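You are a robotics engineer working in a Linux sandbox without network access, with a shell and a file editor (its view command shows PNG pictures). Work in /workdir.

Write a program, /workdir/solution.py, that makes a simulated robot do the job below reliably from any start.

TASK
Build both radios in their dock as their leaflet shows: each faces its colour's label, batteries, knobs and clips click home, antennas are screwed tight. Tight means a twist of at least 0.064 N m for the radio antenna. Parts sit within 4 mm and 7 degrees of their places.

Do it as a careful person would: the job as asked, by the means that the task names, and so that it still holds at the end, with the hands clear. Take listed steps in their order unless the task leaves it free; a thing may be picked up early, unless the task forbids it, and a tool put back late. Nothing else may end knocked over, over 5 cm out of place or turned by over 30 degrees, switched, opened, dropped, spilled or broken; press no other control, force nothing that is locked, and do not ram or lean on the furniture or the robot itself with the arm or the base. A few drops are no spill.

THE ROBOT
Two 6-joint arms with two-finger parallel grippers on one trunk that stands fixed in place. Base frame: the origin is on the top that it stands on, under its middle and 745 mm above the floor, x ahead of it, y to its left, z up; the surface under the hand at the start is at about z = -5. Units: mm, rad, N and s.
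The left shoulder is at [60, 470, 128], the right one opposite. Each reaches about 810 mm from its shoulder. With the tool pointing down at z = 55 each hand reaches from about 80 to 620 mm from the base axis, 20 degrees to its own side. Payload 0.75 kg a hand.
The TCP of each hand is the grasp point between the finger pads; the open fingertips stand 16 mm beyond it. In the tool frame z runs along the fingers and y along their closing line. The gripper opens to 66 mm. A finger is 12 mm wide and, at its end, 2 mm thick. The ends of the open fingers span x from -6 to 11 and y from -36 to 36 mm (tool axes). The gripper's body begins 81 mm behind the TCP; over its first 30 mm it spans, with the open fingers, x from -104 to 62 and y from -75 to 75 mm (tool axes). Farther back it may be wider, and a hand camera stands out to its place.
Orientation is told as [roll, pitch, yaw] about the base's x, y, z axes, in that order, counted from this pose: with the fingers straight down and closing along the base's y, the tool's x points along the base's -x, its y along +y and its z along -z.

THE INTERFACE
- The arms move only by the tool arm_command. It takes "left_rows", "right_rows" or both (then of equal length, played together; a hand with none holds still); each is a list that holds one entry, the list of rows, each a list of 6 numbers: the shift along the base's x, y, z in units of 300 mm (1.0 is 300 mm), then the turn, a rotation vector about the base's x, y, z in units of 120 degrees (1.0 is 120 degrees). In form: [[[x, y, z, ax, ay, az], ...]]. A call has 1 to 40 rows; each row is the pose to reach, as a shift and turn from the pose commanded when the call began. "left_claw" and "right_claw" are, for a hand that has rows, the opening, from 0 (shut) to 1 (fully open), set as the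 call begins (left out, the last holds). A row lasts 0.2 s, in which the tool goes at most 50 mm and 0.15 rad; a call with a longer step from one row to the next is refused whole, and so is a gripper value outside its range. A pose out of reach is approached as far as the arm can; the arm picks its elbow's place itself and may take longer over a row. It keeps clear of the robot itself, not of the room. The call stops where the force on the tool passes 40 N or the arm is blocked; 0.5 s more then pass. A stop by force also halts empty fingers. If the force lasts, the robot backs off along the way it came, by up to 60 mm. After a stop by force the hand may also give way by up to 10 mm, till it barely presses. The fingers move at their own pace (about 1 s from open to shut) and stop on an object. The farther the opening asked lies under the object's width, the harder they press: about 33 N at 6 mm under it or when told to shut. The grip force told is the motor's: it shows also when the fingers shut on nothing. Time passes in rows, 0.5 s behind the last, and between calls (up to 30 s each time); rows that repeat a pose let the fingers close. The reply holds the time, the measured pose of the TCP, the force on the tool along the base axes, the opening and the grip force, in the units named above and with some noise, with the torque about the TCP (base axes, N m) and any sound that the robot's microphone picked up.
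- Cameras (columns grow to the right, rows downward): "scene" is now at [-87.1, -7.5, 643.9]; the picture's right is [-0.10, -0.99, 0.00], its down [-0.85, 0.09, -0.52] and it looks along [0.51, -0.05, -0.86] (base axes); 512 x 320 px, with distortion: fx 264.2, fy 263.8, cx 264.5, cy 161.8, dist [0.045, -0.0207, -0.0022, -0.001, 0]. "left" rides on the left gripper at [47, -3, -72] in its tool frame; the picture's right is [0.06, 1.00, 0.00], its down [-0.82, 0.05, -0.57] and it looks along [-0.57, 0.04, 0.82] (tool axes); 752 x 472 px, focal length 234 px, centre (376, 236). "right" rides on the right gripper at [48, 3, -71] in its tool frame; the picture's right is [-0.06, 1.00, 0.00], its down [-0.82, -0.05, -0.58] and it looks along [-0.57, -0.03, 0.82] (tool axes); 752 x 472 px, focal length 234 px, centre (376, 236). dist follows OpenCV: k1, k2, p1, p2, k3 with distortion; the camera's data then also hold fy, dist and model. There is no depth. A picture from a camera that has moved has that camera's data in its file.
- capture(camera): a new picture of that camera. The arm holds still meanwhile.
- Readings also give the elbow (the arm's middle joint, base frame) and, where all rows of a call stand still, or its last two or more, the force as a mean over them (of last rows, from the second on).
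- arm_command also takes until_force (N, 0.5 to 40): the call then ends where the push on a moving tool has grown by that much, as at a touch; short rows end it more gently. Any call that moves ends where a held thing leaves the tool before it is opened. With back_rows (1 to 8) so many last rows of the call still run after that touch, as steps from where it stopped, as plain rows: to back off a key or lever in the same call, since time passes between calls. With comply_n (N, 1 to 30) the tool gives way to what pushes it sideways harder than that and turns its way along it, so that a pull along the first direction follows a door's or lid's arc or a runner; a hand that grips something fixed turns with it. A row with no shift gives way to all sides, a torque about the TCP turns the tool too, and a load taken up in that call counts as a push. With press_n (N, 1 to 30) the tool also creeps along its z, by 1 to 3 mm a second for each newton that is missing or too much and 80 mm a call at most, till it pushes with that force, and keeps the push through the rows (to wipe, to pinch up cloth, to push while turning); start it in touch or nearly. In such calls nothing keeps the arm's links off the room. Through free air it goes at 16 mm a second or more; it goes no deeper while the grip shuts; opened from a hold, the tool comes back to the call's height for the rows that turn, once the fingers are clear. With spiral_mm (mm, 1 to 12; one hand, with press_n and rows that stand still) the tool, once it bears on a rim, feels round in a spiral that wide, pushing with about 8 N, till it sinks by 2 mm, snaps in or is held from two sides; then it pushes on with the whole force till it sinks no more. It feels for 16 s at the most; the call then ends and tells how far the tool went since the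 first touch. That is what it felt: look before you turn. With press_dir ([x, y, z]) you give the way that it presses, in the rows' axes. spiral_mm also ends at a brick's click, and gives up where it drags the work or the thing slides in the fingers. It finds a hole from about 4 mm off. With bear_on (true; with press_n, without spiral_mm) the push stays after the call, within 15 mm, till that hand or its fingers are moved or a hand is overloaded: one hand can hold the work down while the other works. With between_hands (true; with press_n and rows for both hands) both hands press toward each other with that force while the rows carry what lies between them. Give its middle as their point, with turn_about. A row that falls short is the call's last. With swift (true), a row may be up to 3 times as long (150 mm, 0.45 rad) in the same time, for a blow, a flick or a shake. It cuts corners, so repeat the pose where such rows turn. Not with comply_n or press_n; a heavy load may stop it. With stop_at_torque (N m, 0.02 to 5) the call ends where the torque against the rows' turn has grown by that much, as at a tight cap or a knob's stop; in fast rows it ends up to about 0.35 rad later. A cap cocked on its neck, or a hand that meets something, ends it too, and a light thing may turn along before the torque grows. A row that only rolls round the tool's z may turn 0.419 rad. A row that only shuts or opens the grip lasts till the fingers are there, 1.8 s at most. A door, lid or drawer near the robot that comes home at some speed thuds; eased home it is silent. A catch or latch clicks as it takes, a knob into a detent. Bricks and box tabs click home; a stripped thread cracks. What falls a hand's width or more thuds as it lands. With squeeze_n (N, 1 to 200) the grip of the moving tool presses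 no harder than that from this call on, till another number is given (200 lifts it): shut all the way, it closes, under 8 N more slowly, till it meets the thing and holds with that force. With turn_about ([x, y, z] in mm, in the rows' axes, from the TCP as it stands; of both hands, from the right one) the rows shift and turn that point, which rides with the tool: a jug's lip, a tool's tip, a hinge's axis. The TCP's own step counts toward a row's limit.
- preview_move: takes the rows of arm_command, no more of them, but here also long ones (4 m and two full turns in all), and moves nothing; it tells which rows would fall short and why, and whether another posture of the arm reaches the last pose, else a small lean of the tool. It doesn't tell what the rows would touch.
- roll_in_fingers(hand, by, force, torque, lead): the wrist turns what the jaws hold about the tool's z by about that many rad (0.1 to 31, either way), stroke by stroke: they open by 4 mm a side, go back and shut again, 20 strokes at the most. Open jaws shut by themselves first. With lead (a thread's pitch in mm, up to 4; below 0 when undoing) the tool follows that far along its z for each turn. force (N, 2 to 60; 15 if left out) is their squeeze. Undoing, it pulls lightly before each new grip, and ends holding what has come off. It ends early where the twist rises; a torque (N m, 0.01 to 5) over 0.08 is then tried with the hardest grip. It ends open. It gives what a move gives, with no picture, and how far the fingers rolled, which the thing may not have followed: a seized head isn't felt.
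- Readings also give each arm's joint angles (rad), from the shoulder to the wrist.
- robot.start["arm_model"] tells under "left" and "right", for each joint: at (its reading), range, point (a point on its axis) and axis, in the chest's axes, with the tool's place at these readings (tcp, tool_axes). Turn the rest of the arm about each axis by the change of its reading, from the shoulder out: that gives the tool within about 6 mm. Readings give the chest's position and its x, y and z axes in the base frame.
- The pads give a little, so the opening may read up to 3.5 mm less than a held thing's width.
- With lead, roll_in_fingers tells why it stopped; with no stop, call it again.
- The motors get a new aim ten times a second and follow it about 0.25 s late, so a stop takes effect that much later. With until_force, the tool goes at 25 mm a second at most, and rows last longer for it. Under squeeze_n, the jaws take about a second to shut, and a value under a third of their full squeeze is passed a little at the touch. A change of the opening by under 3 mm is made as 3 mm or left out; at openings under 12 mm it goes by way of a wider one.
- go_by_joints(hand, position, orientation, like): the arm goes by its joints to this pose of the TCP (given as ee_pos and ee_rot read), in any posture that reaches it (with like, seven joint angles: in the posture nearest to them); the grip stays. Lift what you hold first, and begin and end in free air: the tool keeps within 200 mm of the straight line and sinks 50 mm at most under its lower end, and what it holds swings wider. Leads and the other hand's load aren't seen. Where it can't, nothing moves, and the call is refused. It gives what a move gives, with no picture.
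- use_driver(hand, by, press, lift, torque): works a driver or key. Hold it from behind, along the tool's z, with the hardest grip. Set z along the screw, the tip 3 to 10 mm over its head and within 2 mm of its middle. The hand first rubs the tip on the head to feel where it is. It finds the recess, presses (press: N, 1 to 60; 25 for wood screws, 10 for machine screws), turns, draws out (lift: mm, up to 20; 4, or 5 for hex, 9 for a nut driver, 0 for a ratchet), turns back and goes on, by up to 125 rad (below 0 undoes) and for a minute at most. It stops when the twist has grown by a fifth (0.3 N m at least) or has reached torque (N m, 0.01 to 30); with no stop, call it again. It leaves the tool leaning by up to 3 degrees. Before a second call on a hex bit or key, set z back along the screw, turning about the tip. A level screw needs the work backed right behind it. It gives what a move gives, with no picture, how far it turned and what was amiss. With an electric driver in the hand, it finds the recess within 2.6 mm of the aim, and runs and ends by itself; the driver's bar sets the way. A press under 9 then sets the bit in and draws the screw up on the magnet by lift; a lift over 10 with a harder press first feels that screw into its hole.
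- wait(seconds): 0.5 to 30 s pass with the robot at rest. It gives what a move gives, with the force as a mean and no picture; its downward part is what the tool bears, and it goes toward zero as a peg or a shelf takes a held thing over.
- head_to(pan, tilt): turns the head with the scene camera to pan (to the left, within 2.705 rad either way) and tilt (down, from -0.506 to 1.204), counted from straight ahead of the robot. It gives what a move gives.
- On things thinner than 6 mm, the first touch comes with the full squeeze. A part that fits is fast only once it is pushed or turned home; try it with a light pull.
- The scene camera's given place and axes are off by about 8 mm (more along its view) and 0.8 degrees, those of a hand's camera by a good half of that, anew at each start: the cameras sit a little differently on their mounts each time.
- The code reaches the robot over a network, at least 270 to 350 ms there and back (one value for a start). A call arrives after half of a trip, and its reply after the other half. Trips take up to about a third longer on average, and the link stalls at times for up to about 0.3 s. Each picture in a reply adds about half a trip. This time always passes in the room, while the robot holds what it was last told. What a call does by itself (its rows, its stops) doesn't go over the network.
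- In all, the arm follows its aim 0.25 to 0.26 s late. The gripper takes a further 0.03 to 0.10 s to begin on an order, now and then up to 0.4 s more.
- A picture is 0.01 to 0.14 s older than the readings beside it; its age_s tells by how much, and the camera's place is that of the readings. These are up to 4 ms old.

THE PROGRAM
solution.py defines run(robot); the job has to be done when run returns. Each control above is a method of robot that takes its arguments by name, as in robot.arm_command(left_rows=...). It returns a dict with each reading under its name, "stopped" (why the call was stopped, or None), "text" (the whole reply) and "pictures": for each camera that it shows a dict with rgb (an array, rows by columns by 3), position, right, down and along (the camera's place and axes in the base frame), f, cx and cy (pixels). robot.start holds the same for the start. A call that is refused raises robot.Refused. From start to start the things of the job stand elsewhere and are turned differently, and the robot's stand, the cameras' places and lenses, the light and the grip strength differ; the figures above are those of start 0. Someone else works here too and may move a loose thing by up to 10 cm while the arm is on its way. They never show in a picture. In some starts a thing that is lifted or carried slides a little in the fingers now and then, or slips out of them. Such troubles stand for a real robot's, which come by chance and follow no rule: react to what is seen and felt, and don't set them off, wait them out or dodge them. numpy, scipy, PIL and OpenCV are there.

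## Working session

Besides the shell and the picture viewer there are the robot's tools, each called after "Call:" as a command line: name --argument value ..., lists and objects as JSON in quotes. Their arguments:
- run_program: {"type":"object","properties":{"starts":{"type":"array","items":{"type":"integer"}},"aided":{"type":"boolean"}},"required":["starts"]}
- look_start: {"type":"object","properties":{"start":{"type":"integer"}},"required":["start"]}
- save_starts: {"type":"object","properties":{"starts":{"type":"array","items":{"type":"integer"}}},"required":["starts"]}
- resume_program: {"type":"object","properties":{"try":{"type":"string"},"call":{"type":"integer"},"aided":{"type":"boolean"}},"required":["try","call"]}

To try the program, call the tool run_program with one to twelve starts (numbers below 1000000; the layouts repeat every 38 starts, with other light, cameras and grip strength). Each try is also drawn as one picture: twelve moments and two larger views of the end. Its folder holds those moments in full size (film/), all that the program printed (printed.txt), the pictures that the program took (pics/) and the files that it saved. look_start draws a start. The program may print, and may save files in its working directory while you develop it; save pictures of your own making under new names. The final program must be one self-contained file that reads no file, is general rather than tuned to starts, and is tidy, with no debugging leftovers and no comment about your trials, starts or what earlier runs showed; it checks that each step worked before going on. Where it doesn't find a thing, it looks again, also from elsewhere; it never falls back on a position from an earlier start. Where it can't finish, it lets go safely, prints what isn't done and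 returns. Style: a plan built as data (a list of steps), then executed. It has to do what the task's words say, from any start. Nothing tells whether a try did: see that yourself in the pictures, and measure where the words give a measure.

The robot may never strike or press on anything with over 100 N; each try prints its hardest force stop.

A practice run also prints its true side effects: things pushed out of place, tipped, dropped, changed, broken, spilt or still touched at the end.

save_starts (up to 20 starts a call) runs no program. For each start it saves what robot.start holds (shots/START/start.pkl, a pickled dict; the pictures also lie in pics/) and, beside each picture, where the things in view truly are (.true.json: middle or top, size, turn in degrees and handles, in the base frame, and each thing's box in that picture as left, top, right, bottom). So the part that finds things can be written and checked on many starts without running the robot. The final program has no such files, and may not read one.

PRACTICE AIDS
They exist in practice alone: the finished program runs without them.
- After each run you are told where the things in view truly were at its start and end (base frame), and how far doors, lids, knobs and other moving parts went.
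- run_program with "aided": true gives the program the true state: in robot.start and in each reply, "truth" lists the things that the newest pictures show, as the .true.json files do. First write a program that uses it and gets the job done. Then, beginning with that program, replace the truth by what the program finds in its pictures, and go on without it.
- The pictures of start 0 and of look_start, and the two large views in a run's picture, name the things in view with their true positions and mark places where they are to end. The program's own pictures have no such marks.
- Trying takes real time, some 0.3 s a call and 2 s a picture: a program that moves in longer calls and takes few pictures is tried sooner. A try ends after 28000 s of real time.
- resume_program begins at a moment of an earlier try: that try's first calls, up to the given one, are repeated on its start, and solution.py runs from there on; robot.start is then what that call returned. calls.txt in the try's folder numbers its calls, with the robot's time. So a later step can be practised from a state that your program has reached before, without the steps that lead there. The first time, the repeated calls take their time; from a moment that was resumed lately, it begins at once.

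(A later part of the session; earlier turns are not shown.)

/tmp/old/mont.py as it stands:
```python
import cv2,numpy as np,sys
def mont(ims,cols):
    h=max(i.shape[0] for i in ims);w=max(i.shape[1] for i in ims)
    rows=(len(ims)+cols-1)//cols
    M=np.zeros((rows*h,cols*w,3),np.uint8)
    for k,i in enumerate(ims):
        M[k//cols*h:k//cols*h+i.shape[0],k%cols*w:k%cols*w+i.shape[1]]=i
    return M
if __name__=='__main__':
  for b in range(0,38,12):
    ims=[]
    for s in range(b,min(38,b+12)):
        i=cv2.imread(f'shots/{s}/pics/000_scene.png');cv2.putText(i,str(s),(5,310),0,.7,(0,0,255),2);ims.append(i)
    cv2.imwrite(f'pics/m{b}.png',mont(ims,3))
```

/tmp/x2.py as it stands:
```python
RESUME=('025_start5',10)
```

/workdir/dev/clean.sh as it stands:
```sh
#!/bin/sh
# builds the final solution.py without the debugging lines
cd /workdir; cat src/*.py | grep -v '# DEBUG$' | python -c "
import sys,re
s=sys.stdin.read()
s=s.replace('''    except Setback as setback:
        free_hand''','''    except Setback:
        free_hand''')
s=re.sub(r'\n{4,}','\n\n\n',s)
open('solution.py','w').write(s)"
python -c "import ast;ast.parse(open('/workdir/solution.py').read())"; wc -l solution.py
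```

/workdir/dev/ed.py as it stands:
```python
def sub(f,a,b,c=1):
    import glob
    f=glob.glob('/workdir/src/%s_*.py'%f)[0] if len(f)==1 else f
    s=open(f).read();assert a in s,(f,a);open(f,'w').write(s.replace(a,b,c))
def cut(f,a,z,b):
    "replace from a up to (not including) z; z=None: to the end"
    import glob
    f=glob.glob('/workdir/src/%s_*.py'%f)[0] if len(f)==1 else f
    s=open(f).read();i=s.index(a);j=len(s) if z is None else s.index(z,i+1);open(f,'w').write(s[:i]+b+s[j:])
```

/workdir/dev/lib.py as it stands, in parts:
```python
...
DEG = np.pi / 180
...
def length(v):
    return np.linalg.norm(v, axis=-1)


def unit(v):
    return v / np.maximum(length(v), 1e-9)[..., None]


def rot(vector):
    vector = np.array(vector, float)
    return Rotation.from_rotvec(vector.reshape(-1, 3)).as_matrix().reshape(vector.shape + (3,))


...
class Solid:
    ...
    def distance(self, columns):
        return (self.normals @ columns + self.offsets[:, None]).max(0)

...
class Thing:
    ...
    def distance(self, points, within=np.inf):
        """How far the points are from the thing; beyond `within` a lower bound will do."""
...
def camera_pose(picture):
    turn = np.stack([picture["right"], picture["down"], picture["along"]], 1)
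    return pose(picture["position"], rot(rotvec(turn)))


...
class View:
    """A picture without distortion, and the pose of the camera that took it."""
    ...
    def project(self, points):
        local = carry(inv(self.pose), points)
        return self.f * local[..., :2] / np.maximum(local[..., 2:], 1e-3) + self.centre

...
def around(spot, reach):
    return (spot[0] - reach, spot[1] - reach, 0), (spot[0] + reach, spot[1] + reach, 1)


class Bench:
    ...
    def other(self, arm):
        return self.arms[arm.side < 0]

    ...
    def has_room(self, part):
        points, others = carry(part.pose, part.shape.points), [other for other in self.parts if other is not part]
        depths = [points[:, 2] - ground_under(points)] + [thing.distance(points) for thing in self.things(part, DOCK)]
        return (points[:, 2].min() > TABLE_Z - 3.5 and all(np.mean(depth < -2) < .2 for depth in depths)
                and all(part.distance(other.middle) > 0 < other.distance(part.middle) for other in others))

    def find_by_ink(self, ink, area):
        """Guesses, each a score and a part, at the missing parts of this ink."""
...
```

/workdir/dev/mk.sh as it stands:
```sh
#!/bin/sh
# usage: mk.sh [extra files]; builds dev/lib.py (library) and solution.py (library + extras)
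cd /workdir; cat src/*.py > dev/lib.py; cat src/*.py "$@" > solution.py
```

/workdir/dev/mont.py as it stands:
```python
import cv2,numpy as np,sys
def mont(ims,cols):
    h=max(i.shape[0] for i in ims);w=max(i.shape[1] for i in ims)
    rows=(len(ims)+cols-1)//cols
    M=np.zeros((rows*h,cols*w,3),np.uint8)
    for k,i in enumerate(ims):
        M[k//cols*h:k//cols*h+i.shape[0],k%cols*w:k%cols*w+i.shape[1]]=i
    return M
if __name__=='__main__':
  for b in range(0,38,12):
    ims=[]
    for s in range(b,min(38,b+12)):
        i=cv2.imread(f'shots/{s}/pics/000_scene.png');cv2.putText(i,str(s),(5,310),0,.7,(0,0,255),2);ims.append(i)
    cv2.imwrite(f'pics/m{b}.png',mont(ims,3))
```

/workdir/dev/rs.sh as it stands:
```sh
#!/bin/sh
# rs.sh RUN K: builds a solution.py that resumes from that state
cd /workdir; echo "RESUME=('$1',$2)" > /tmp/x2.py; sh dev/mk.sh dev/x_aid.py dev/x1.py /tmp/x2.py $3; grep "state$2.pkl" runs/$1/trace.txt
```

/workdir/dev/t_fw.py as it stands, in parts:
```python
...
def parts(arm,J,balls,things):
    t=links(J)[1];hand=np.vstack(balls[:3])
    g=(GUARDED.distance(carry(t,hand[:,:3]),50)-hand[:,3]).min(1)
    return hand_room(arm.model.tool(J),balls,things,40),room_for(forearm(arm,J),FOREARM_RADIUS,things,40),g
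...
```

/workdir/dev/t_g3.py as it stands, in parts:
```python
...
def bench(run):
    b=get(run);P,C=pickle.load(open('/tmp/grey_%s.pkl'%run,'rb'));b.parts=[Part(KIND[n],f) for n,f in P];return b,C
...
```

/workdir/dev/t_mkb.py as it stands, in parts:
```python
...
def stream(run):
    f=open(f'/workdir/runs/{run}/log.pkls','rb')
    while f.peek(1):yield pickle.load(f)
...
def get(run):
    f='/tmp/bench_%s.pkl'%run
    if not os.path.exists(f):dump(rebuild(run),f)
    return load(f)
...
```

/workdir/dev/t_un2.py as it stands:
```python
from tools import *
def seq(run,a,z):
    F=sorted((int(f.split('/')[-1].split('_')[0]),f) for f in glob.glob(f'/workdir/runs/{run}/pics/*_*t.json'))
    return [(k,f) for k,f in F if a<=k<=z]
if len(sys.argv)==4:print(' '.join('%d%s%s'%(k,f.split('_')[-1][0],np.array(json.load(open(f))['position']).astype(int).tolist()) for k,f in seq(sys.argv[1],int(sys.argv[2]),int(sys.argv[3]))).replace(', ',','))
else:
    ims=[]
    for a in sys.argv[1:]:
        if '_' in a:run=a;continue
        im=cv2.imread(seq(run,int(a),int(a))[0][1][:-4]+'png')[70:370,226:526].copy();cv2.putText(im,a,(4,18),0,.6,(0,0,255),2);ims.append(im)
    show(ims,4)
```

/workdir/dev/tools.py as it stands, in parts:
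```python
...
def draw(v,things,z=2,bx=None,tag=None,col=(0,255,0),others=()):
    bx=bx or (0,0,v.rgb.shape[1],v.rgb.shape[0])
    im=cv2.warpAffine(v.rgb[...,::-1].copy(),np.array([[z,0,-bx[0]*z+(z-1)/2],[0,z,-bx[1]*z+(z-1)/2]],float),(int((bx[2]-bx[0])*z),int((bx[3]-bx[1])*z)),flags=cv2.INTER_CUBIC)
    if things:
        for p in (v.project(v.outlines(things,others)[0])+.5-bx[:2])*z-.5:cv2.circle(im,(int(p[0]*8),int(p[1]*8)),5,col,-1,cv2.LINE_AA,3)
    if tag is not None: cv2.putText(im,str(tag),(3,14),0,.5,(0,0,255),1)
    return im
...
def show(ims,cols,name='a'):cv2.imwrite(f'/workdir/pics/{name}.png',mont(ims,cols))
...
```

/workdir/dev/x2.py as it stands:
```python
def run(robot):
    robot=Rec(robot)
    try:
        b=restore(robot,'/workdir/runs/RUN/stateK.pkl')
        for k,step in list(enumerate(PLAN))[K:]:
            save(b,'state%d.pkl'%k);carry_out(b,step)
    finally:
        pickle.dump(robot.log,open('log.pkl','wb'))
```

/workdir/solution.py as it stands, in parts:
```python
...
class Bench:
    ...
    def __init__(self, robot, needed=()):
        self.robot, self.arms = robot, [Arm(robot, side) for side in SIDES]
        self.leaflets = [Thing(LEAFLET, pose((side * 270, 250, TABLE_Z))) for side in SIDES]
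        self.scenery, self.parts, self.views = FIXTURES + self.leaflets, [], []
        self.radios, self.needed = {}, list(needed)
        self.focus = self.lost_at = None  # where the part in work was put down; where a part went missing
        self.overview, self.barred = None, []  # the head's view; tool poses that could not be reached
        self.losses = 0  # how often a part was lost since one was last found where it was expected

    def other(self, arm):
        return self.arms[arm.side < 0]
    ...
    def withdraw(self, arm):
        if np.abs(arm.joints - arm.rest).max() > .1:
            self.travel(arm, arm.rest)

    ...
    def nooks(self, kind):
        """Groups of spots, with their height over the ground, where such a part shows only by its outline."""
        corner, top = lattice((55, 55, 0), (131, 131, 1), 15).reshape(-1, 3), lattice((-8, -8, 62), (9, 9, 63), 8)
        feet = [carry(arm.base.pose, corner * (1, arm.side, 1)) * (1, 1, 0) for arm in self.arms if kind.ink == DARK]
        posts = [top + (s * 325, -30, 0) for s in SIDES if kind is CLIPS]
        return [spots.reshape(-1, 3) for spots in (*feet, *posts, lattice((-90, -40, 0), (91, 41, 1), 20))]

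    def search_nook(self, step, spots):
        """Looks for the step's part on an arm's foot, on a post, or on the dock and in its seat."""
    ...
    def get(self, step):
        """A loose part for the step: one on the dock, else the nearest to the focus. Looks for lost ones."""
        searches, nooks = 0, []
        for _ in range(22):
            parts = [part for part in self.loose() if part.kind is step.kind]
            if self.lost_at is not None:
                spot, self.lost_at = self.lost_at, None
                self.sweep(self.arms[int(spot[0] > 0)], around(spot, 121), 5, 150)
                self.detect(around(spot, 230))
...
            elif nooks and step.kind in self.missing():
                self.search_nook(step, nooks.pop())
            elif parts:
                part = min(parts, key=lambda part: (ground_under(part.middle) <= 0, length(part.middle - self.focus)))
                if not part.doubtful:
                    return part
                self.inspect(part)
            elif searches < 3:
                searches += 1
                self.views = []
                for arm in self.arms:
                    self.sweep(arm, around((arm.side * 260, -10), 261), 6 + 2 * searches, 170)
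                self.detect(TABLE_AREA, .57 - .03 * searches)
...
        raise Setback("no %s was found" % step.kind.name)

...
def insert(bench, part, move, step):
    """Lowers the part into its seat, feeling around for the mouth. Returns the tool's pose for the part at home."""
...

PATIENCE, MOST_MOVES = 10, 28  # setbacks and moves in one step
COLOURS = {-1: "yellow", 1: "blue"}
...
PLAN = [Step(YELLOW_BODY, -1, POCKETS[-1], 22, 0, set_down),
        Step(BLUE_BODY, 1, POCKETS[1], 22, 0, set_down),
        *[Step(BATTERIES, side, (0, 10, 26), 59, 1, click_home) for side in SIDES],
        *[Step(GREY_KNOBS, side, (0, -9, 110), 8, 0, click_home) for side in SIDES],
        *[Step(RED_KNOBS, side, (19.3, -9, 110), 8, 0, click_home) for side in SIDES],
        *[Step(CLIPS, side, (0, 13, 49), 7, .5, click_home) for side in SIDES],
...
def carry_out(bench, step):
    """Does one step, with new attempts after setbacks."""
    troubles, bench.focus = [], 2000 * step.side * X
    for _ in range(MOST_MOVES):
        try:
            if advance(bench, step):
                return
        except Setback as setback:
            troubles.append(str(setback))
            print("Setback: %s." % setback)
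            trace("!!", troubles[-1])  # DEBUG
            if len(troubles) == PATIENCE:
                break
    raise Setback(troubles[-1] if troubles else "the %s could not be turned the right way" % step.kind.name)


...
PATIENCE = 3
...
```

```bash
cd /workdir && ls runs/042_start2323 runs/042_start2323/film | tr '\n' ' '; cat > dev/t_bat.py <<'E'
"close views of either face of a loose battery, by the truth"
from t_mkb import *
best={1:[],-1:[]}
for run in '044_start69 044_start70 044_start71 044_start66 044_start68'.split():
    for i,(n,kw,o) in enumerate(stream(run)):
        if i>260:break
        if n!='capture' or kw['camera']=='scene':continue
        p=o['pictures'][kw['camera']];v=View(p,camera_pose(p))
        for t in o.get('truth') or []:
            if 'battery' in t['name'] and t['tilt']<4 and t['centre'][2]<55:
                c=np.array(t['centre']);y=rot(Z*t['yaw']*DEG)@Y;f=unit(v.eye-c)@y;u=v.project(c)
                if 80<u[0]<670 and 60<u[1]<300:best[int(np.sign(f))].append((abs(f)/length(v.eye-c),run,i,v,c))
ims=[]
for s in 1,-1:
    B=sorted(best[s],key=lambda x:-x[0])[:4];print(s,[(r[-2:],i) for _,r,i,_,_ in B])
    ims+=[np.clip(draw(v,[],1.6,around(v,c,90),'%+d'%s)*1.6,0,255).astype(np.uint8) for _,r,i,v,c in B]
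show(ims,4)
E
cd dev; python t_bat.py
```

```text
runs/042_start2323: calls.txt film film.png pics printed.txt solution.py  runs/042_start2323/film: 00_0s.png 01_39s.png 02_81s.png 03_188s.png 04_267s.png 05_382s.png 06_530s.png 07_739s.png 08_963s.png 09_1187s.png 10_1389s.png 11_1603s.png 1 []
-1 [('66', 117), ('70', 156), ('71', 162), ('68', 185)]
```

View /workdir/pics/a.png

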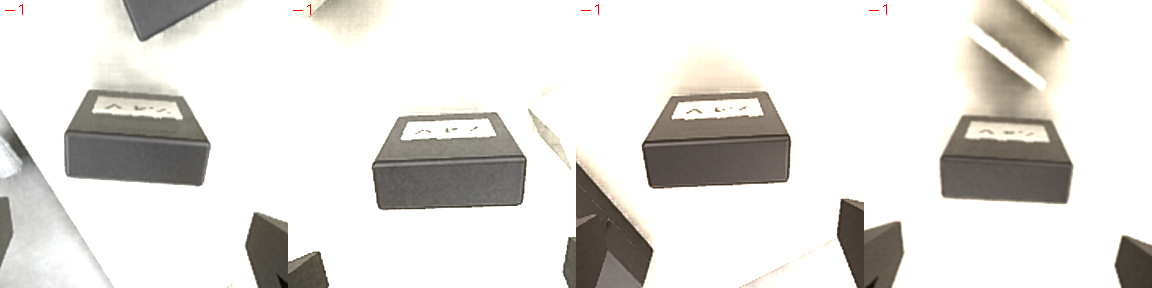

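```bash
cd /workdir/dev && python - <<'E'
from t_mkb import *
B=[];C=[];D=[]
for run in '044_start69 044_start70 044_start71'.split():
    for i,(n,kw,o) in enumerate(stream(run)):
        if i>360:break
        if n!='capture' or kw['camera']=='scene':continue
        p=o['pictures'][kw['camera']];v=View(p,camera_pose(p))
        for t in o.get('truth') or []:
            if 'battery' in t['name']:
                c=np.array(t['centre']);R=rot(Z*t['yaw']*DEG)@rot(X*t['tilt']*DEG);r=unit(v.eye-c);u=v.project(c);d=length(v.eye-c)
                if 80<u[0]<670 and 60<u[1]<260:
                    if t['tilt']>80 and t['centre'][2]<25:B.append((r@R[:,1]/d,v,c));D.append((-r@R[:,2]/d,v,c))
                    if t['tilt']<4 and 80<t['centre'][2]<100:C.append((r@R[:,1]/d,v,c))
ims=[np.clip(draw(v,[],1.6,around(v,c,90))*1.5,0,255).astype(np.uint8) for L,k in((B,2),(D,2)) for _,v,c in sorted(L,key=lambda x:-x[0])[:k]]
show(ims,4)
E
```

```text
(no output)
```

View /workdir/pics/a.png

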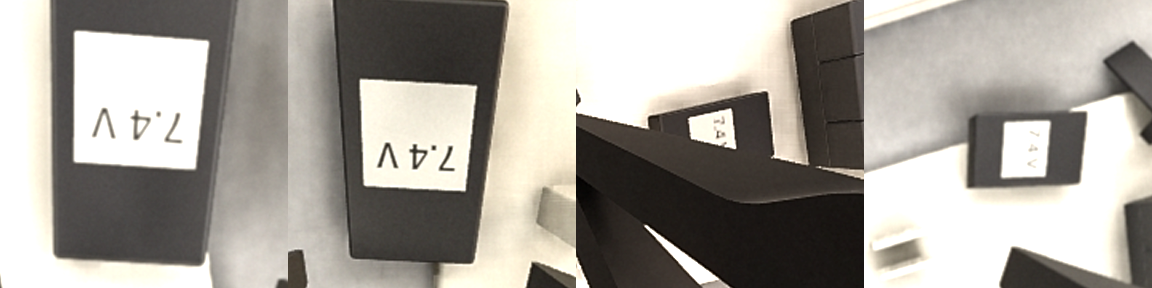

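View /workdir/runs/042_start2323/film.png

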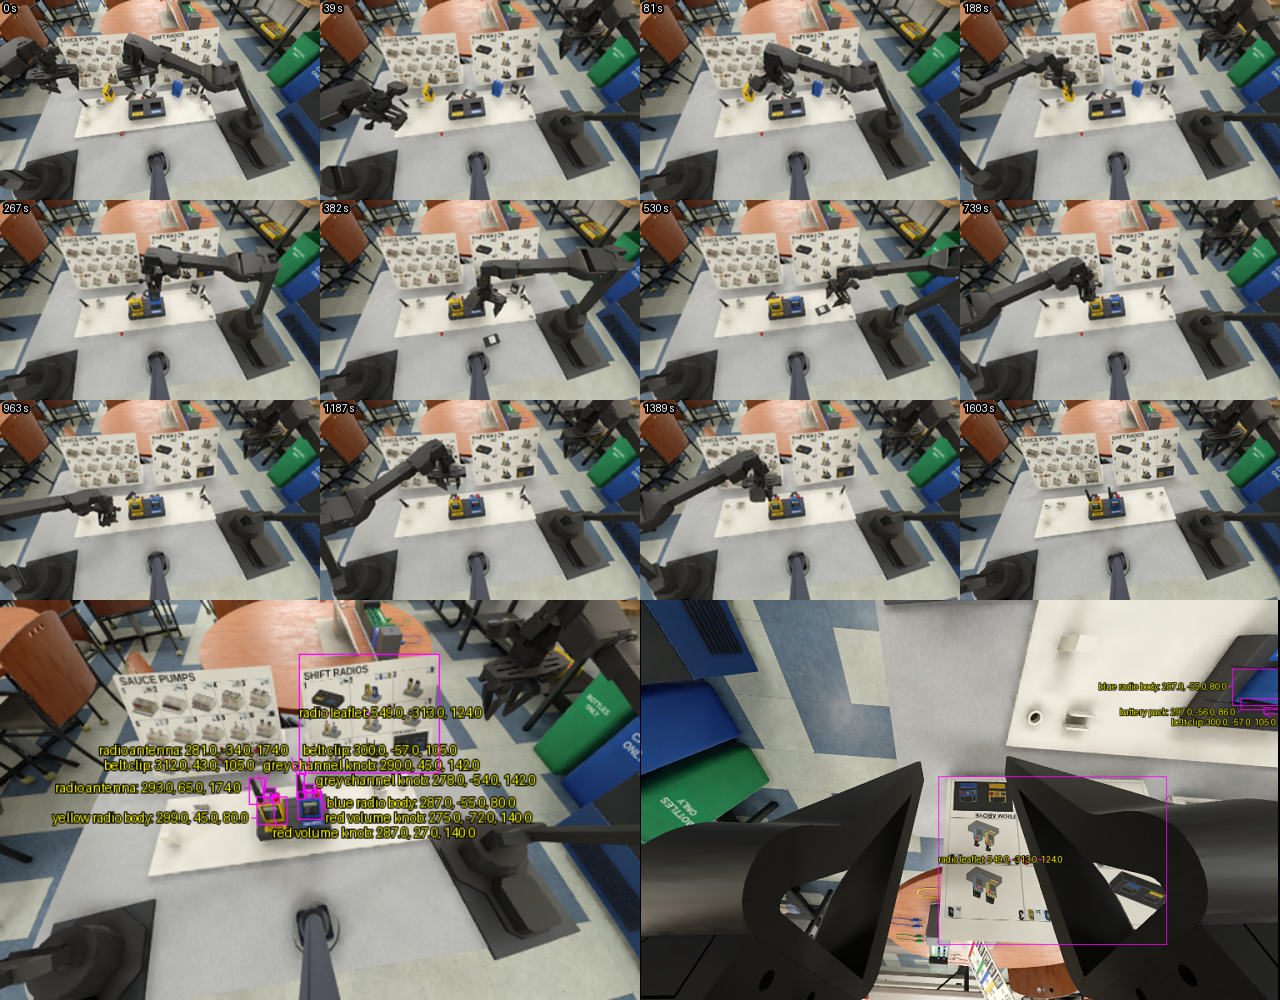

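```bash
cd /workdir && python - <<'E'
import sys;sys.path.insert(0,'dev')
from ed import *
sub('g','''found where it was expected
''','''found where it was expected
        self.searches = 0  # how often the whole table was searched in the step at hand
''')
sub('g','''                searches += 1
                self.views = []
''','''                searches, self.searches, self.views = searches + 1, self.searches + 1, []
''')
sub('j','PATIENCE, MOST_MOVES = 10, 28  # setbacks and moves in one step','PATIENCE, MOST_MOVES, MOST_SEARCHES = 10, 28, 9  # setbacks, moves and searches of the table in one step')
sub('j','troubles, bench.focus = [], 2000 * step.side * X','troubles, bench.focus, bench.searches = [], 2000 * step.side * X, 0')
sub('j','if len(troubles) == PATIENCE:','if len(troubles) == PATIENCE or bench.searches >= MOST_SEARCHES:')
E
sh dev/clean.sh; awk 'length>120' solution.py; python dev/un.py; diff dev/final_042.py.txt solution.py | grep '^>' | cut -c3-
```

```text
2113 solution.py
unused {'_'}
undefined set()
set_down {'bench'}
screw_tight {'home'}
ARM_BASE = Shape(box((-200, 0), (-107, 107), (-150, -107), spacing=50),
                 box((0, 107), (-107, 107), (-129, -128), DARK, spacing=50),
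                 *[box(x, y, (-150, -126), DARK, spacing=50)
                   for x, y in (((104, 110), (-110, 110)), ((0, 110), (104, 110)), ((0, 110), (-110, -104)))],
                 lathe(0, 0, [(-128, 112), (-115, 112), (-98, 90)], DARK, spacing=30, sides=8),
                 *[lathe(0, 0, [(-128, radius), (top, radius)], spacing=30) for top, radius in ((-47, 78), (50, 58))])
def laid_flat(part):
    """Parts like this one that lie along it on the ground, in each of their rests and either way round."""
    heading = np.arctan2(part.pose[0, 2], -part.pose[1, 2])
    turns = [rot(Z * (heading + half)) @ rot(X * tilt * DEG) for tilt in part.kind.rests for half in (0, np.pi)]
    return [Part(part.kind, resting(part.shape, turn, part.middle), part.views) for turn in turns]


def place_base(base, views):
    """Moves an arm's base to where the views show the edges of its plate."""
    level = pose(base.pose[:3, 3], rot(Z * rotvec(base.pose[:3, :3])))
    plate = Thing(Shape(box((0, 107), (-107, 107), (min(TABLE_Z - level[2, 3], -129), -128), DARK, 0, 4)))

    def pull(frame, reach):
        plate.pose = frame
        return sum(view.pull(view.outline(plate), frame[:3, 3], reach) for view in views)

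    base.pose = settle(level, pull, (24, 18, 14, 10, 7, 5, 3, 2), doubt((9, 9, 1), (.01, .01, .6)))


        self.searches = 0  # how often the whole table was searched in the step at hand
    def support(self, part, views):
        return sum(view.support(view.outline(part, self.things())) for view in views)

        return share_of(self.support(part, views))
        if kind is CLIPS:
            parts += laid_flat(parts[0])
        part = max(parts, key=lambda part: (
            self.has_room(part), (clearness(part, views, things) + self.support(part, views)) @ (1, -.5)))
    def nooks(self, kind):
        """Groups of spots, with their height over the ground, where such a part shows only by its outline."""
        corner, top = lattice((55, 55, 0), (131, 131, 1), 15).reshape(-1, 3), lattice((-8, -8, 62), (9, 9, 63), 8)
        feet = [carry(arm.base.pose, corner * (1, arm.side, 1)) * (1, 1, 0) for arm in self.arms if kind.ink == DARK]
        posts = [top + (s * 325, -30, 0) for s in SIDES if kind is CLIPS]
        return [spots.reshape(-1, 3) for spots in (*feet, *posts, lattice((-90, -40, 0), (91, 41, 1), 20))]

    def search_nook(self, step, spots):
        """Looks for the step's part on an arm's foot, on a post, or on the dock and in its seat."""
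        kind, shape, middle = step.kind, step.kind.shape, spots.mean(0)
        views = self.sweep(self.arms[int(middle[0] + step.side > 0)], around(middle, 61), 6, 130)
        frames = [frame for turn, penalty in turns_of(kind, 30) if not penalty
                  for frame in lifted(resting(shape, turn, spots), middle[2]) if self.has_room(Part(kind, frame))]
        if DOCK.distance(middle) < 1:
            frames += [self.seat(step) @ pose(Z * height) for height in np.linspace(0, step.mouth, 9)]
        found = best_first(sharpened(kind, frame @ pose(shape.middle), views, self.things()) for frame in frames)
        score, part = self.identify(kind, [part.pose @ pose(shape.middle) for _, part in found[:150]], views)
        searches, nooks = 0, []
        for _ in range(22):
                nooks = [spots for spots in self.nooks(step.kind) if length((spots - spot)[:, :2]).min() < 90]
            elif nooks and step.kind in self.missing():
                self.search_nook(step, nooks.pop())
                searches, self.searches, self.views = searches + 1, self.searches + 1, []
                nooks = self.nooks(step.kind) if searches == 2 else []
            arm.base.pose = arm.model.shoulder()
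            place_base(arm.base, views)
    return frames[level & (room_for(points + Z * 12, 0, things, 11) >= 11)][:count]
    hooks = [hook for hook in HOOKS if part.kind is CLIPS and bench.is_free(part, hook)]
            stops = np.array([*parking_poses(bench, part, count, rests), *hooks])
def cramp(bench, part, frames):
    """How hard it is to take the part at each of these poses."""
    return np.minimum(np.sort(hold_costs(bench, part, frames).reshape(len(frames), -1))[:, :12], 40).mean(1)


def remoteness(spots):
    """A cost for lying far from the open middle of either half of the board."""
    return length(np.abs(spots[..., :2]) - (200, 0)) / 40


def open_places(bench, part, frame):
    """Poses in which the part lies as in this one, but in the open, and what each costs."""
    stops = parking_poses(bench, part, 60, [frame[:3, :3]])
    spots = carry(stops, [part.shape.middle])[:, 0]
    return stops, cramp(bench, part, stops) + length(spots - part.middle) / 80 + remoteness(spots)


def way_out(bench, part, move):
    """Where a part is put down after its move has failed: where it was, unless that is hemmed in or off the board."""
    if move.purpose != RESCUE and ground_under(carry(move.start, part.shape.points)).min() >= 0:
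        return move.start
    stops, costs = open_places(bench, part, move.start)
    costs += access_costs(bench, move.arm, stops @ move.grip.pose, move.grip.width, move.grip.opening, part)
    return stops[costs.argmin()] if np.isfinite(costs).any() else move.start


    frames, (stops, onward) = likenesses(part.kind, part.pose), open_places(bench, part, part.pose)
            cost += 8 * (ground_under(end) < bottom - 5) + remoteness(end)
def see_load(bench, arm, host=None, least_share=.35):
    if share < least_share:
    arm, hung = move.arm, any(np.allclose(move.end, hook) for hook in HOOKS)
    tool = see_load(bench, arm, least_share=.75 if hung else .35) @ move.end @ arm.grasp
    """After a setback: puts down a part that is still held, and draws the fingers off."""
            park(bench, part, move._replace(end=way_out(bench, part, move)))
PATIENCE, MOST_MOVES, MOST_SEARCHES = 10, 28, 9  # setbacks, moves and searches of the table in one step
    troubles, bench.focus, bench.searches = [], 2000 * step.side * X, 0
            if len(troubles) == PATIENCE or bench.searches >= MOST_SEARCHES:
```

```bash
cd /workdir && cp solution.py dev/final_045.py.txt && cat > dev/x_nook.py <<'E'
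def steps(b,k0):
    import time
    for k in (9,3):
        step=PLAN[k]
        for spots in b.nooks(step.kind)[::1 if k==9 else 5]:
            n=len(b.parts);b.search_nook(step,spots);print(step.kind.name,spots.mean(0),[(p.middle,p.score) for p in b.parts[n:]],int(time.process_time()));del b.parts[n:]
    for a in b.arms:b.withdraw(a)
E
sh dev/rs.sh 044_start2316 9 dev/x_nook.py
```

```text
saved state9.pkl at call 443
```

Call:
resume_program --try "044_start2316" --call 443 --aided true

```text
start 2316: the program ran to its end; ended at 1444 s after 82 calls; force stops 0; side effects: none; picture: runs/045_start2316/film.png
truly, at the start (base frame, mm): yellow radio body middle [213.0, 212.0, 66.0], turned -37.0 degrees; blue radio body middle [109.0, -173.0, 66.0], turned -125.0 degrees; battery pack middle [252.0, 292.0, 15.0], turned -147.0 degrees; grey channel knob middle [174.0, 123.0, 14.0], turned 26.0 degrees; red volume knob middle [352.0, 72.0, 16.0], turned 132.0 degrees; belt clip middle [289.0, 194.0, 11.0], turned -8.0 degrees; radio antenna middle [373.0, 337.0, 50.0], turned -101.0 degrees; battery pack middle [273.0, -210.0, 15.0], turned -119.0 degrees; grey channel knob middle [95.0, -321.0, 14.0], turned 12.0 degrees; red volume knob middle [346.0, -58.0, 16.0], turned -102.0 degrees; belt clip middle [148.0, -357.0, 11.0], turned -106.0 degrees; radio antenna middle [247.0, -341.0, 50.0], turned -101.0 degrees; twin radio dock middle [241.0, 11.0, 28.0], turned -101.0 degrees; white parts board middle [251.0, 9.0, 33.0], turned -101.0 degrees; radio leaflet middle [484.0, -300.0, 130.0], turned -101.0 degrees; sauce pump leaflet middle [590.0, 174.0, 130.0], turned -101.0 degrees
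truly, at the end (base frame, mm): yellow radio body middle [249.0, 61.0, 86.0], turned -101.0 degrees; blue radio body middle [231.0, -38.0, 86.0], turned -101.0 degrees; battery pack middle [259.0, 59.0, 92.0], turned -100.0 degrees; grey channel knob middle [240.0, 62.0, 148.0], turned 175.0 degrees; red volume knob middle [237.0, 43.0, 146.0], turned 56.0 degrees; belt clip middle [262.0, 58.0, 111.0], turned -100.0 degrees; radio antenna middle [373.0, 337.0, 50.0], turned -101.0 degrees; battery pack middle [241.0, -40.0, 92.0], turned -101.0 degrees; grey channel knob middle [222.0, -38.0, 148.0], turned 95.0 degrees; red volume knob middle [219.0, -56.0, 146.0], turned 18.0 degrees; belt clip middle [148.0, -357.0, 11.0], turned -106.0 degrees; radio antenna middle [247.0, -341.0, 50.0], turned -101.0 degrees; radio leaflet middle [484.0, -300.0, 130.0], turned -101.0 degrees
clip [-345.  -152.6    0. ] [] 71
clip [397.6 -15.4   0. ] [(array([378.3, -24.5,   3.7]), (np.float64(0.778271046016458), np.float64(0.9792631091434889)))] 142
clip [-325.  -30.   62.] [] 166
clip [325. -30.  62.] [] 191
clip [0. 0. 0.] [] 284
battery [-345.  -152.6    0. ] [] 346
```

```bash
cd /workdir && python - <<'E'
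import sys;sys.path.insert(0,'dev')
from ed import *
sub('g','''                and all(part.distance(other.middle) > 0 < other.distance(part.middle) for other in others))
''','''                and all(part.distance(other.middle) > 0 < other.distance(part.middle) for other in others)
                and all(length(part.middle - other.middle) > 6 for other in others if other.kind is part.kind))
''')
E
cat src/*.py > dev/lib.py; sh dev/clean.sh; awk 'length>120' solution.py; python dev/un.py; grep -n -i -E "debug|trace\(|pickle|open\(" solution.py; cp solution.py dev/final_046.py.txt; head -24 solution.py
```

```text
2114 solution.py
unused {'_'}
undefined set()
set_down {'bench'}
screw_tight {'home'}
"""Builds the two radios in their dock.

Everything is reckoned in the dock's frame: the origin is under the dock's middle on the board,
x runs from the yellow to the blue label, y away from the labels and z up. Lengths are in mm.
"""
import itertools
from collections import Counter, namedtuple
from contextlib import contextmanager, suppress
from functools import cached_property

import cv2
import numpy as np
from scipy import ndimage
from scipy.spatial import ConvexHull
from scipy.spatial.transform import Rotation


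class Setback(Exception):
    """A step did not work out; it may be tried again after another look."""


# ---------------------------------------------------------------- poses (4 x 4, also in stacks)

DEG = np.pi / 180
```

Call:
run_program --starts '[3426,3427,3428,3429,3430,3431,3432,3433]'

```text
start 3426: the program ran to its end; ended at 1421 s after 671 calls; force stops 0; side effects: none; picture: runs/046_start3426/film.png
truly, at the start (base frame, mm): yellow radio body middle [189.0, 225.0, 65.0], turned -26.0 degrees; blue radio body middle [482.0, -258.0, 16.0], turned 6.0 degrees; battery pack middle [378.0, 359.0, 14.0], turned -38.0 degrees; grey channel knob middle [219.0, 369.0, 13.0], turned 173.0 degrees; red volume knob middle [279.0, 181.0, 15.0], turned -107.0 degrees; belt clip middle [418.0, 126.0, 4.0], turned 139.0 degrees; radio antenna middle [332.0, 367.0, 49.0], turned -85.0 degrees; battery pack middle [441.0, -43.0, 12.0], turned 90.0 degrees; grey channel knob middle [317.0, -338.0, 13.0], turned 162.0 degrees; red volume knob middle [292.0, -151.0, 15.0], turned -35.0 degrees; belt clip middle [239.0, -282.0, 10.0], turned -82.0 degrees; radio antenna middle [398.0, -320.0, 49.0], turned -85.0 degrees; radio leaflet middle [619.0, -205.0, 129.0], turned -87.0 degrees; sauce pump leaflet middle [586.0, 271.0, 129.0], turned -85.0 degrees
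truly, at the end (base frame, mm): yellow radio body middle [290.0, 67.0, 85.0], turned -86.0 degrees; blue radio body middle [299.0, -34.0, 85.0], turned -84.0 degrees; battery pack middle [300.0, 67.0, 91.0], turned -86.0 degrees; grey channel knob middle [282.0, 65.0, 147.0], turned -25.0 degrees; red volume knob middle [283.0, 47.0, 145.0], turned 106.0 degrees; belt clip middle [304.0, 68.0, 110.0], turned -86.0 degrees; radio antenna middle [280.0, 85.0, 179.0], turned -31.0 degrees; battery pack middle [310.0, -33.0, 91.0], turned -84.0 degrees; grey channel knob middle [290.0, -36.0, 147.0], turned -142.0 degrees; red volume knob middle [292.0, -54.0, 145.0], turned -70.0 degrees; belt clip middle [312.0, -32.0, 110.0], turned -85.0 degrees; radio antenna middle [288.0, -16.0, 179.0], turned 156.0 degrees; sauce pump leaflet middle [586.0, 271.0, 129.0], turned -85.0 degrees
Setback: the red knob is not where it was.
An antenna is tight at 0.141 N m.
An antenna is tight at 0.141 N m.
Both radios are built.

start 3427: the program ran to its end; ended at 1481 s after 694 calls; force stops 0; side effects: none; picture: runs/046_start3427/film.png
truly, at the start (base frame, mm): yellow radio body middle [385.0, 282.0, 16.0], turned -76.0 degrees; blue radio body middle [453.0, 40.0, 17.0], turned 126.0 degrees; battery pack middle [162.0, 164.0, 15.0], turned -153.0 degrees; grey channel knob middle [434.0, -86.0, 4.0], turned 31.0 degrees; red volume knob middle [109.0, 171.0, 16.0], turned -122.0 degrees; belt clip middle [98.0, 216.0, 11.0], turned 176.0 degrees; radio antenna middle [243.0, 353.0, 50.0], turned -76.0 degrees; battery pack middle [201.0, -166.0, 15.0], turned -123.0 degrees; grey channel knob middle [251.0, -206.0, 14.0], turned 2.0 degrees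; red volume knob middle [450.0, -143.0, 4.0], turned 106.0 degrees; belt clip middle [278.0, -355.0, 11.0], turned 31.0 degrees; radio antenna middle [416.0, -315.0, 50.0], turned -76.0 degrees; twin radio dock middle [262.0, 1.0, 28.0], turned -76.0 degrees; white parts board middle [271.0, 4.0, 33.0], turned -76.0 degrees; sauce pump leaflet middle [529.0, 309.0, 130.0], turned -72.0 degrees; radio leaflet middle [612.0, -163.0, 130.0], turned -72.0 degrees
truly, at the end (base frame, mm): yellow radio body middle [248.0, 49.0, 86.0], turned -75.0 degrees; blue radio body middle [274.0, -48.0, 86.0], turned -75.0 degrees; battery pack middle [259.0, 52.0, 92.0], turned -75.0 degrees; grey channel knob middle [240.0, 45.0, 148.0], turned 128.0 degrees; red volume knob middle [245.0, 28.0, 146.0], turned -107.0 degrees; belt clip middle [261.0, 52.0, 111.0], turned -75.0 degrees; radio antenna middle [235.0, 65.0, 180.0], turned -29.0 degrees; battery pack middle [283.0, -45.0, 92.0], turned -75.0 degrees; grey channel knob middle [265.0, -51.0, 148.0], turned -93.0 degrees; red volume knob middle [270.0, -69.0, 146.0], turned 135.0 degrees; belt clip middle [286.0, -44.0, 111.0], turned -75.0 degrees; radio antenna middle [260.0, -32.0, 180.0], turned -163.0 degrees; sauce pump leaflet middle [553.0, 315.0, 130.0], turned -73.0 degrees
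Setback: the red knob lies the other way round.
An antenna is tight at 0.102 N m.
An antenna is tight at 0.161 N m.
Both radios are built.

start 3428: the program ran to its end; ended at 1288 s after 597 calls; force stops 0; side effects: none; picture: runs/046_start3428/film.png
truly, at the start (base frame, mm): yellow radio body middle [423.0, -69.0, 66.0], turned -127.0 degrees; blue radio body middle [236.0, -212.0, 66.0], turned -28.0 degrees; battery pack middle [224.0, 309.0, 15.0], turned -124.0 degrees; grey channel knob middle [261.0, 354.0, 15.0], turned -102.0 degrees; red volume knob middle [371.0, 283.0, 16.0], turned -42.0 degrees; belt clip middle [240.0, 176.0, 9.0], turned 98.0 degrees; radio antenna middle [410.0, 360.0, 50.0], turned -93.0 degrees; battery pack middle [304.0, -168.0, 15.0], turned 83.0 degrees; grey channel knob middle [206.0, -140.0, 15.0], turned -112.0 degrees; red volume knob middle [232.0, -278.0, 16.0], turned -17.0 degrees; belt clip middle [422.0, -193.0, 5.0], turned 78.0 degrees; radio antenna middle [371.0, -329.0, 50.0], turned -93.0 degrees; twin radio dock middle [321.0, 20.0, 28.0], turned -93.0 degrees; white parts board middle [331.0, 19.0, 33.0], turned -93.0 degrees; sauce pump leaflet middle [647.0, 227.0, 130.0], turned -93.0 degrees; radio leaflet middle [585.0, -258.0, 130.0], turned -92.0 degrees
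truly, at the end (base frame, mm): yellow radio body middle [323.0, 69.0, 86.0], turned -95.0 degrees; blue radio body middle [317.0, -31.0, 86.0], turned -93.0 degrees; battery pack middle [333.0, 68.0, 92.0], turned -95.0 degrees; grey channel knob middle [314.0, 69.0, 149.0], turned 8.0 degrees; red volume knob middle [313.0, 51.0, 146.0], turned -153.0 degrees; belt clip middle [336.0, 68.0, 111.0], turned -95.0 degrees; radio antenna middle [316.0, 89.0, 180.0], turned -36.0 degrees; battery pack middle [327.0, -32.0, 92.0], turned -93.0 degrees; grey channel knob middle [308.0, -32.0, 149.0], turned -123.0 degrees; red volume knob middle [307.0, -50.0, 146.0], turned 73.0 degrees; belt clip middle [330.0, -32.0, 111.0], turned -93.0 degrees; radio antenna middle [309.0, -12.0, 180.0], turned -3.0 degrees; radio leaflet middle [585.0, -258.0, 130.0], turned -92.0 degrees
An antenna is tight at 0.156 N m.
An antenna is tight at 0.158 N m.
Both radios are built.

start 3429: the program ran to its end; ended at 1329 s after 588 calls; force stops 0; side effects: none; picture: runs/046_start3429/film.png
truly, at the start (base frame, mm): yellow radio body middle [246.0, 202.0, 68.0], turned 141.0 degrees; blue radio body middle [301.0, -140.0, 68.0], turned -107.0 degrees; battery pack middle [193.0, 400.0, 16.0], turned 127.0 degrees; grey channel knob middle [356.0, -130.0, 16.0], turned -176.0 degrees; red volume knob middle [391.0, 21.0, 18.0], turned -64.0 degrees; belt clip middle [262.0, 298.0, 13.0], turned 93.0 degrees; radio antenna middle [321.0, 369.0, 52.0], turned -85.0 degrees; battery pack middle [233.0, -269.0, 17.0], turned 151.0 degrees; grey channel knob middle [399.0, -13.0, 16.0], turned 171.0 degrees; red volume knob middle [403.0, -234.0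, 18.0], turned -65.0 degrees; belt clip middle [329.0, -293.0, 13.0], turned 20.0 degrees; radio antenna middle [376.0, -319.0, 52.0], turned -85.0 degrees; twin radio dock middle [279.0, 19.0, 30.0], turned -85.0 degrees; white parts board middle [289.0, 20.0, 35.0], turned -85.0 degrees; sauce pump leaflet middle [573.0, 269.0, 132.0], turned -85.0 degrees; radio leaflet middle [566.0, -192.0, 132.0], turned -90.0 degrees
truly, at the end (base frame, mm): yellow radio body middle [274.0, 68.0, 88.0], turned -87.0 degrees; blue radio body middle [282.0, -32.0, 88.0], turned -85.0 degrees; battery pack middle [285.0, 69.0, 94.0], turned -87.0 degrees; grey channel knob middle [273.0, -33.0, 150.0], turned 104.0 degrees; red volume knob middle [266.0, 48.0, 148.0], turned -157.0 degrees; belt clip middle [287.0, 69.0, 113.0], turned -86.0 degrees; radio antenna middle [264.0, 87.0, 182.0], turned 48.0 degrees; battery pack middle [292.0, -31.0, 94.0], turned -85.0 degrees; grey channel knob middle [265.0, 67.0, 150.0], turned -26.0 degrees; red volume knob middle [275.0, -52.0, 148.0], turned 36.0 degrees; belt clip middle [295.0, -30.0, 113.0], turned -85.0 degrees; radio antenna middle [271.0, -13.0, 182.0], turned -54.0 degrees; sauce pump leaflet middle [573.0, 269.0, 132.0], turned -85.0 degrees
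Setback: the battery has turned in the fingers.
An antenna is tight at 0.097 N m.
An antenna is tight at 0.152 N m.
Both radios are built.

start 3430: the program ran to its end; ended at 1310 s after 575 calls; force stops 0; side effects: none; picture: runs/046_start3430/film.png
truly, at the start (base frame, mm): yellow radio body middle [245.0, 347.0, 64.0], turned -168.0 degrees; blue radio body middle [442.0, 55.0, 64.0], turned 27.0 degrees; battery pack middle [451.0, 237.0, 13.0], turned -86.0 degrees; grey channel knob middle [300.0, 426.0, 12.0], turned -147.0 degrees; red volume knob middle [323.0, 269.0, 13.0], turned 108.0 degrees; belt clip middle [235.0, 282.0, 8.0], turned 9.0 degrees; radio antenna middle [405.0, 385.0, 47.0], turned -93.0 degrees; battery pack middle [294.0, -313.0, 13.0], turned 155.0 degrees; grey channel knob middle [294.0, -105.0, 12.0], turned 155.0 degrees; red volume knob middle [341.0, -354.0, 2.0], turned 176.0 degrees; belt clip middle [205.0, -314.0, 2.0], turned -21.0 degrees; radio antenna middle [366.0, -303.0, 47.0], turned -93.0 degrees; radio leaflet middle [583.0, -240.0, 127.0], turned -89.0 degrees; twin radio dock middle [316.0, 45.0, 26.0], turned -93.0 degrees
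truly, at the end (base frame, mm): yellow radio body middle [318.0, 94.0, 84.0], turned -95.0 degrees; blue radio body middle [313.0, -5.0, 84.0], turned -95.0 degrees; battery pack middle [328.0, 94.0, 90.0], turned -95.0 degrees; grey channel knob middle [309.0, 94.0, 146.0], turned -132.0 degrees; red volume knob middle [308.0, 76.0, 143.0], turned 150.0 degrees; belt clip middle [331.0, 93.0, 108.0], turned -95.0 degrees; radio antenna middle [311.0, 114.0, 177.0], turned 130.0 degrees; battery pack middle [324.0, -6.0, 90.0], turned -95.0 degrees; grey channel knob middle [304.0, -5.0, 146.0], turned -113.0 degrees; red volume knob middle [302.0, -24.0, 143.0], turned -31.0 degrees; belt clip middle [326.0, -6.0, 108.0], turned -96.0 degrees; radio antenna middle [305.0, 15.0, 177.0], turned -12.0 degrees; radio leaflet middle [583.0, -240.0, 127.0], turned -89.0 degrees
An antenna is tight at 0.133 N m.
An antenna is tight at 0.101 N m.
Both radios are built.

start 3431: the program ran to its end; ended at 1274 s after 588 calls; force stops 0; side effects: none; picture: runs/046_start3431/film.png
truly, at the start (base frame, mm): yellow radio body middle [376.0, 114.0, 63.0], turned -153.0 degrees; blue radio body middle [254.0, -285.0, 63.0], turned -1.0 degrees; battery pack middle [447.0, 248.0, 12.0], turned -177.0 degrees; grey channel knob middle [353.0, 262.0, 11.0], turned -153.0 degrees; red volume knob middle [219.0, 162.0, 13.0], turned -74.0 degrees; belt clip middle [329.0, 197.0, 8.0], turned -92.0 degrees; radio antenna middle [395.0, 314.0, 47.0], turned -92.0 degrees; battery pack middle [333.0, -297.0, 12.0], turned 164.0 degrees; grey channel knob middle [236.0, -345.0, 11.0], turned 21.0 degrees; red volume knob middle [213.0, -5.0, 13.0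], turned -114.0 degrees; belt clip middle [428.0, -118.0, 2.0], turned 88.0 degrees; radio antenna middle [375.0, -375.0, 47.0], turned -92.0 degrees; twin radio dock middle [315.0, -28.0, 25.0], turned -92.0 degrees; white parts board middle [325.0, -29.0, 30.0], turned -92.0 degrees; sauce pump leaflet middle [635.0, 188.0, 127.0], turned -92.0 degrees
truly, at the end (base frame, mm): yellow radio body middle [316.0, 21.0, 83.0], turned -94.0 degrees; blue radio body middle [313.0, -78.0, 83.0], turned -93.0 degrees; battery pack middle [326.0, 21.0, 89.0], turned -94.0 degrees; grey channel knob middle [307.0, 21.0, 145.0], turned 171.0 degrees; red volume knob middle [306.0, 3.0, 143.0], turned -74.0 degrees; belt clip middle [329.0, 21.0, 108.0], turned -93.0 degrees; radio antenna middle [309.0, 41.0, 177.0], turned -50.0 degrees; battery pack middle [323.0, -79.0, 89.0], turned -93.0 degrees; grey channel knob middle [304.0, -79.0, 145.0], turned 25.0 degrees; red volume knob middle [303.0, -97.0, 143.0], turned -70.0 degrees; belt clip middle [327.0, -79.0, 108.0], turned -94.0 degrees; radio antenna middle [306.0, -59.0, 177.0], turned 161.0 degrees; radio leaflet middle [605.0, -326.0, 127.0], turned -89.0 degrees
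An antenna is tight at 0.148 N m.
An antenna is tight at 0.133 N m.
Both radios are built.

start 3432: the program ran to its end; ended at 1413 s after 646 calls; force stops 0; side effects: none; picture: runs/046_start3432/film.png
truly, at the start (base frame, mm): yellow radio body middle [288.0, 179.0, 61.0], turned 95.0 degrees; blue radio body middle [506.0, -74.0, 12.0], turned 127.0 degrees; battery pack middle [431.0, 116.0, 10.0], turned 69.0 degrees; grey channel knob middle [212.0, -153.0, 9.0], turned -61.0 degrees; red volume knob middle [231.0, 54.0, 10.0], turned 3.0 degrees; belt clip middle [417.0, 8.0, 5.0], turned 158.0 degrees; radio antenna middle [421.0, 294.0, 44.0], turned -96.0 degrees; battery pack middle [256.0, -290.0, 10.0], turned -20.0 degrees; grey channel knob middle [285.0, -329.0, 9.0], turned -9.0 degrees; red volume knob middle [232.0, -47.0, 10.0], turned 179.0 degrees; belt clip middle [328.0, -239.0, 5.0], turned -60.0 degrees; radio antenna middle [350.0, -393.0, 44.0], turned -96.0 degrees; twin radio dock middle [316.0, -42.0, 23.0], turned -96.0 degrees; white parts board middle [326.0, -43.0, 28.0], turned -96.0 degrees; sauce pump leaflet middle [661.0, 157.0, 124.0], turned -94.0 degrees; radio leaflet middle [584.0, -326.0, 124.0], turned -95.0 degrees
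truly, at the end (base frame, mm): yellow radio body middle [320.0, 7.0, 81.0], turned -96.0 degrees; blue radio body middle [311.0, -92.0, 81.0], turned -98.0 degrees; battery pack middle [330.0, 6.0, 87.0], turned -95.0 degrees; grey channel knob middle [311.0, 7.0, 143.0], turned -144.0 degrees; red volume knob middle [309.0, -12.0, 140.0], turned 119.0 degrees; belt clip middle [333.0, 5.0, 105.0], turned -96.0 degrees; radio antenna middle [313.0, 26.0, 174.0], turned 145.0 degrees; battery pack middle [322.0, -94.0, 87.0], turned -98.0 degrees; grey channel knob middle [301.0, -92.0, 143.0], turned -45.0 degrees; red volume knob middle [299.0, -110.0, 140.0], turned -110.0 degrees; belt clip middle [323.0, -94.0, 105.0], turned -98.0 degrees; radio antenna middle [304.0, -72.0, 174.0], turned -9.0 degrees; radio leaflet middle [586.0, -329.0, 124.0], turned -96.0 degrees
An antenna is tight at 0.109 N m.
An antenna is tight at 0.137 N m.
Both radios are built.

start 3433: the program ran to its end; ended at 1551 s after 680 calls; force stops 0; side effects: none; picture: runs/046_start3433/film.png
truly, at the start (base frame, mm): yellow radio body middle [301.0, 148.0, 66.0], turned 74.0 degrees; blue radio body middle [234.0, -210.0, 66.0], turned -71.0 degrees; battery pack middle [190.0, 138.0, 15.0], turned 169.0 degrees; grey channel knob middle [314.0, 19.0, 14.0], turned -65.0 degrees; red volume knob middle [289.0, 264.0, 15.0], turned 148.0 degrees; belt clip middle [303.0, 322.0, 6.0], turned -17.0 degrees; radio antenna middle [226.0, 342.0, 49.0], turned -77.0 degrees; battery pack middle [337.0, -28.0, 15.0], turned -8.0 degrees; grey channel knob middle [412.0, -95.0, 8.0], turned 14.0 degrees; red volume knob middle [178.0, -338.0, 4.0],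 turned 115.0 degrees; belt clip middle [313.0, -274.0, 10.0], turned -38.0 degrees; radio antenna middle [383.0, -330.0, 49.0], turned -77.0 degrees; twin radio dock middle [236.0, -10.0, 28.0], turned -77.0 degrees; sauce pump leaflet middle [490.0, 281.0, 129.0], turned -77.0 degrees; white parts board middle [246.0, -7.0, 33.0], turned -77.0 degrees; radio leaflet middle [581.0, -191.0, 129.0], turned -78.0 degrees
truly, at the end (base frame, mm): yellow radio body middle [225.0, 39.0, 86.0], turned -79.0 degrees; blue radio body middle [247.0, -59.0, 86.0], turned -79.0 degrees; battery pack middle [236.0, 41.0, 92.0], turned -79.0 degrees; grey channel knob middle [216.0, 36.0, 148.0], turned -67.0 degrees; red volume knob middle [219.0, 18.0, 146.0], turned 82.0 degrees; belt clip middle [237.0, 41.0, 110.0], turned -78.0 degrees; radio antenna middle [212.0, 56.0, 180.0], turned 101.0 degrees; battery pack middle [258.0, -57.0, 92.0], turned -79.0 degrees; grey channel knob middle [239.0, -62.0, 148.0], turned 0.0 degrees; red volume knob middle [242.0, -80.0, 146.0], turned -125.0 degrees; belt clip middle [260.0, -56.0, 110.0], turned -79.0 degrees; radio antenna middle [235.0, -42.0, 180.0], turned 68.0 degrees; sauce pump leaflet middle [490.0, 281.0, 129.0], turned -77.0 degrees
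Setback: the red knob lies the other way round.
An antenna is tight at 0.153 N m.
An antenna is tight at 0.141 N m.
Both radios are built.
```

```bash
cd /workdir && cmp solution.py dev/final_046.py.txt && ls runs/046_start3427/film && cd dev && python t_un2.py 046_start3427 40 200 && python - <<'E'
import cv2,glob,numpy as np
from mont import mont
F=sorted(glob.glob('/workdir/runs/046_start3427/film/*.png'));print(cv2.imread(F[0]).shape)
ims=[]
for f in F[:9]:
    im=cv2.imread(f);h,w=im.shape[:2];im=cv2.resize(im[int(.08*h):int(.7*h),int(.15*w):int(.7*w)],(430,300),interpolation=cv2.INTER_CUBIC);cv2.putText(im,f.split('/')[-1],(4,16),0,.5,(0,0,255),2);ims.append(im)
cv2.imwrite('/workdir/pics/a.png',mont(ims,3))
E
```

```text
00_0s.png
01_39s.png
02_91s.png
03_145s.png
04_242s.png
05_335s.png
06_522s.png
07_723s.png
08_941s.png
09_1103s.png
10_1288s.png
11_1481s.png
40r[275,-28,266] 43r[309,2,258] 47r[276,26,271] 50r[375,-295,288] 52r[141,-160,278] 55r[235,-521,261] 57r[419,-104,276] 61r[416,-164,272] 65r[182,-98,281] 67r[227,-295,289] 71l[499,320,135] 89l[324,236,215] 99l[234,160,237] 108l[292,72,259] 110l[289,73,219] 117l[287,69,240] 121r[352,-27,130] 136r[250,-103,144] 147r[423,-291,112] 156r[256,-176,225] 166r[315,-210,220] 177r[258,-2,255] 179r[257,-3,216] 191r[258,-2,235] 195l[183,173,145]
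(400, 640, 3)
```

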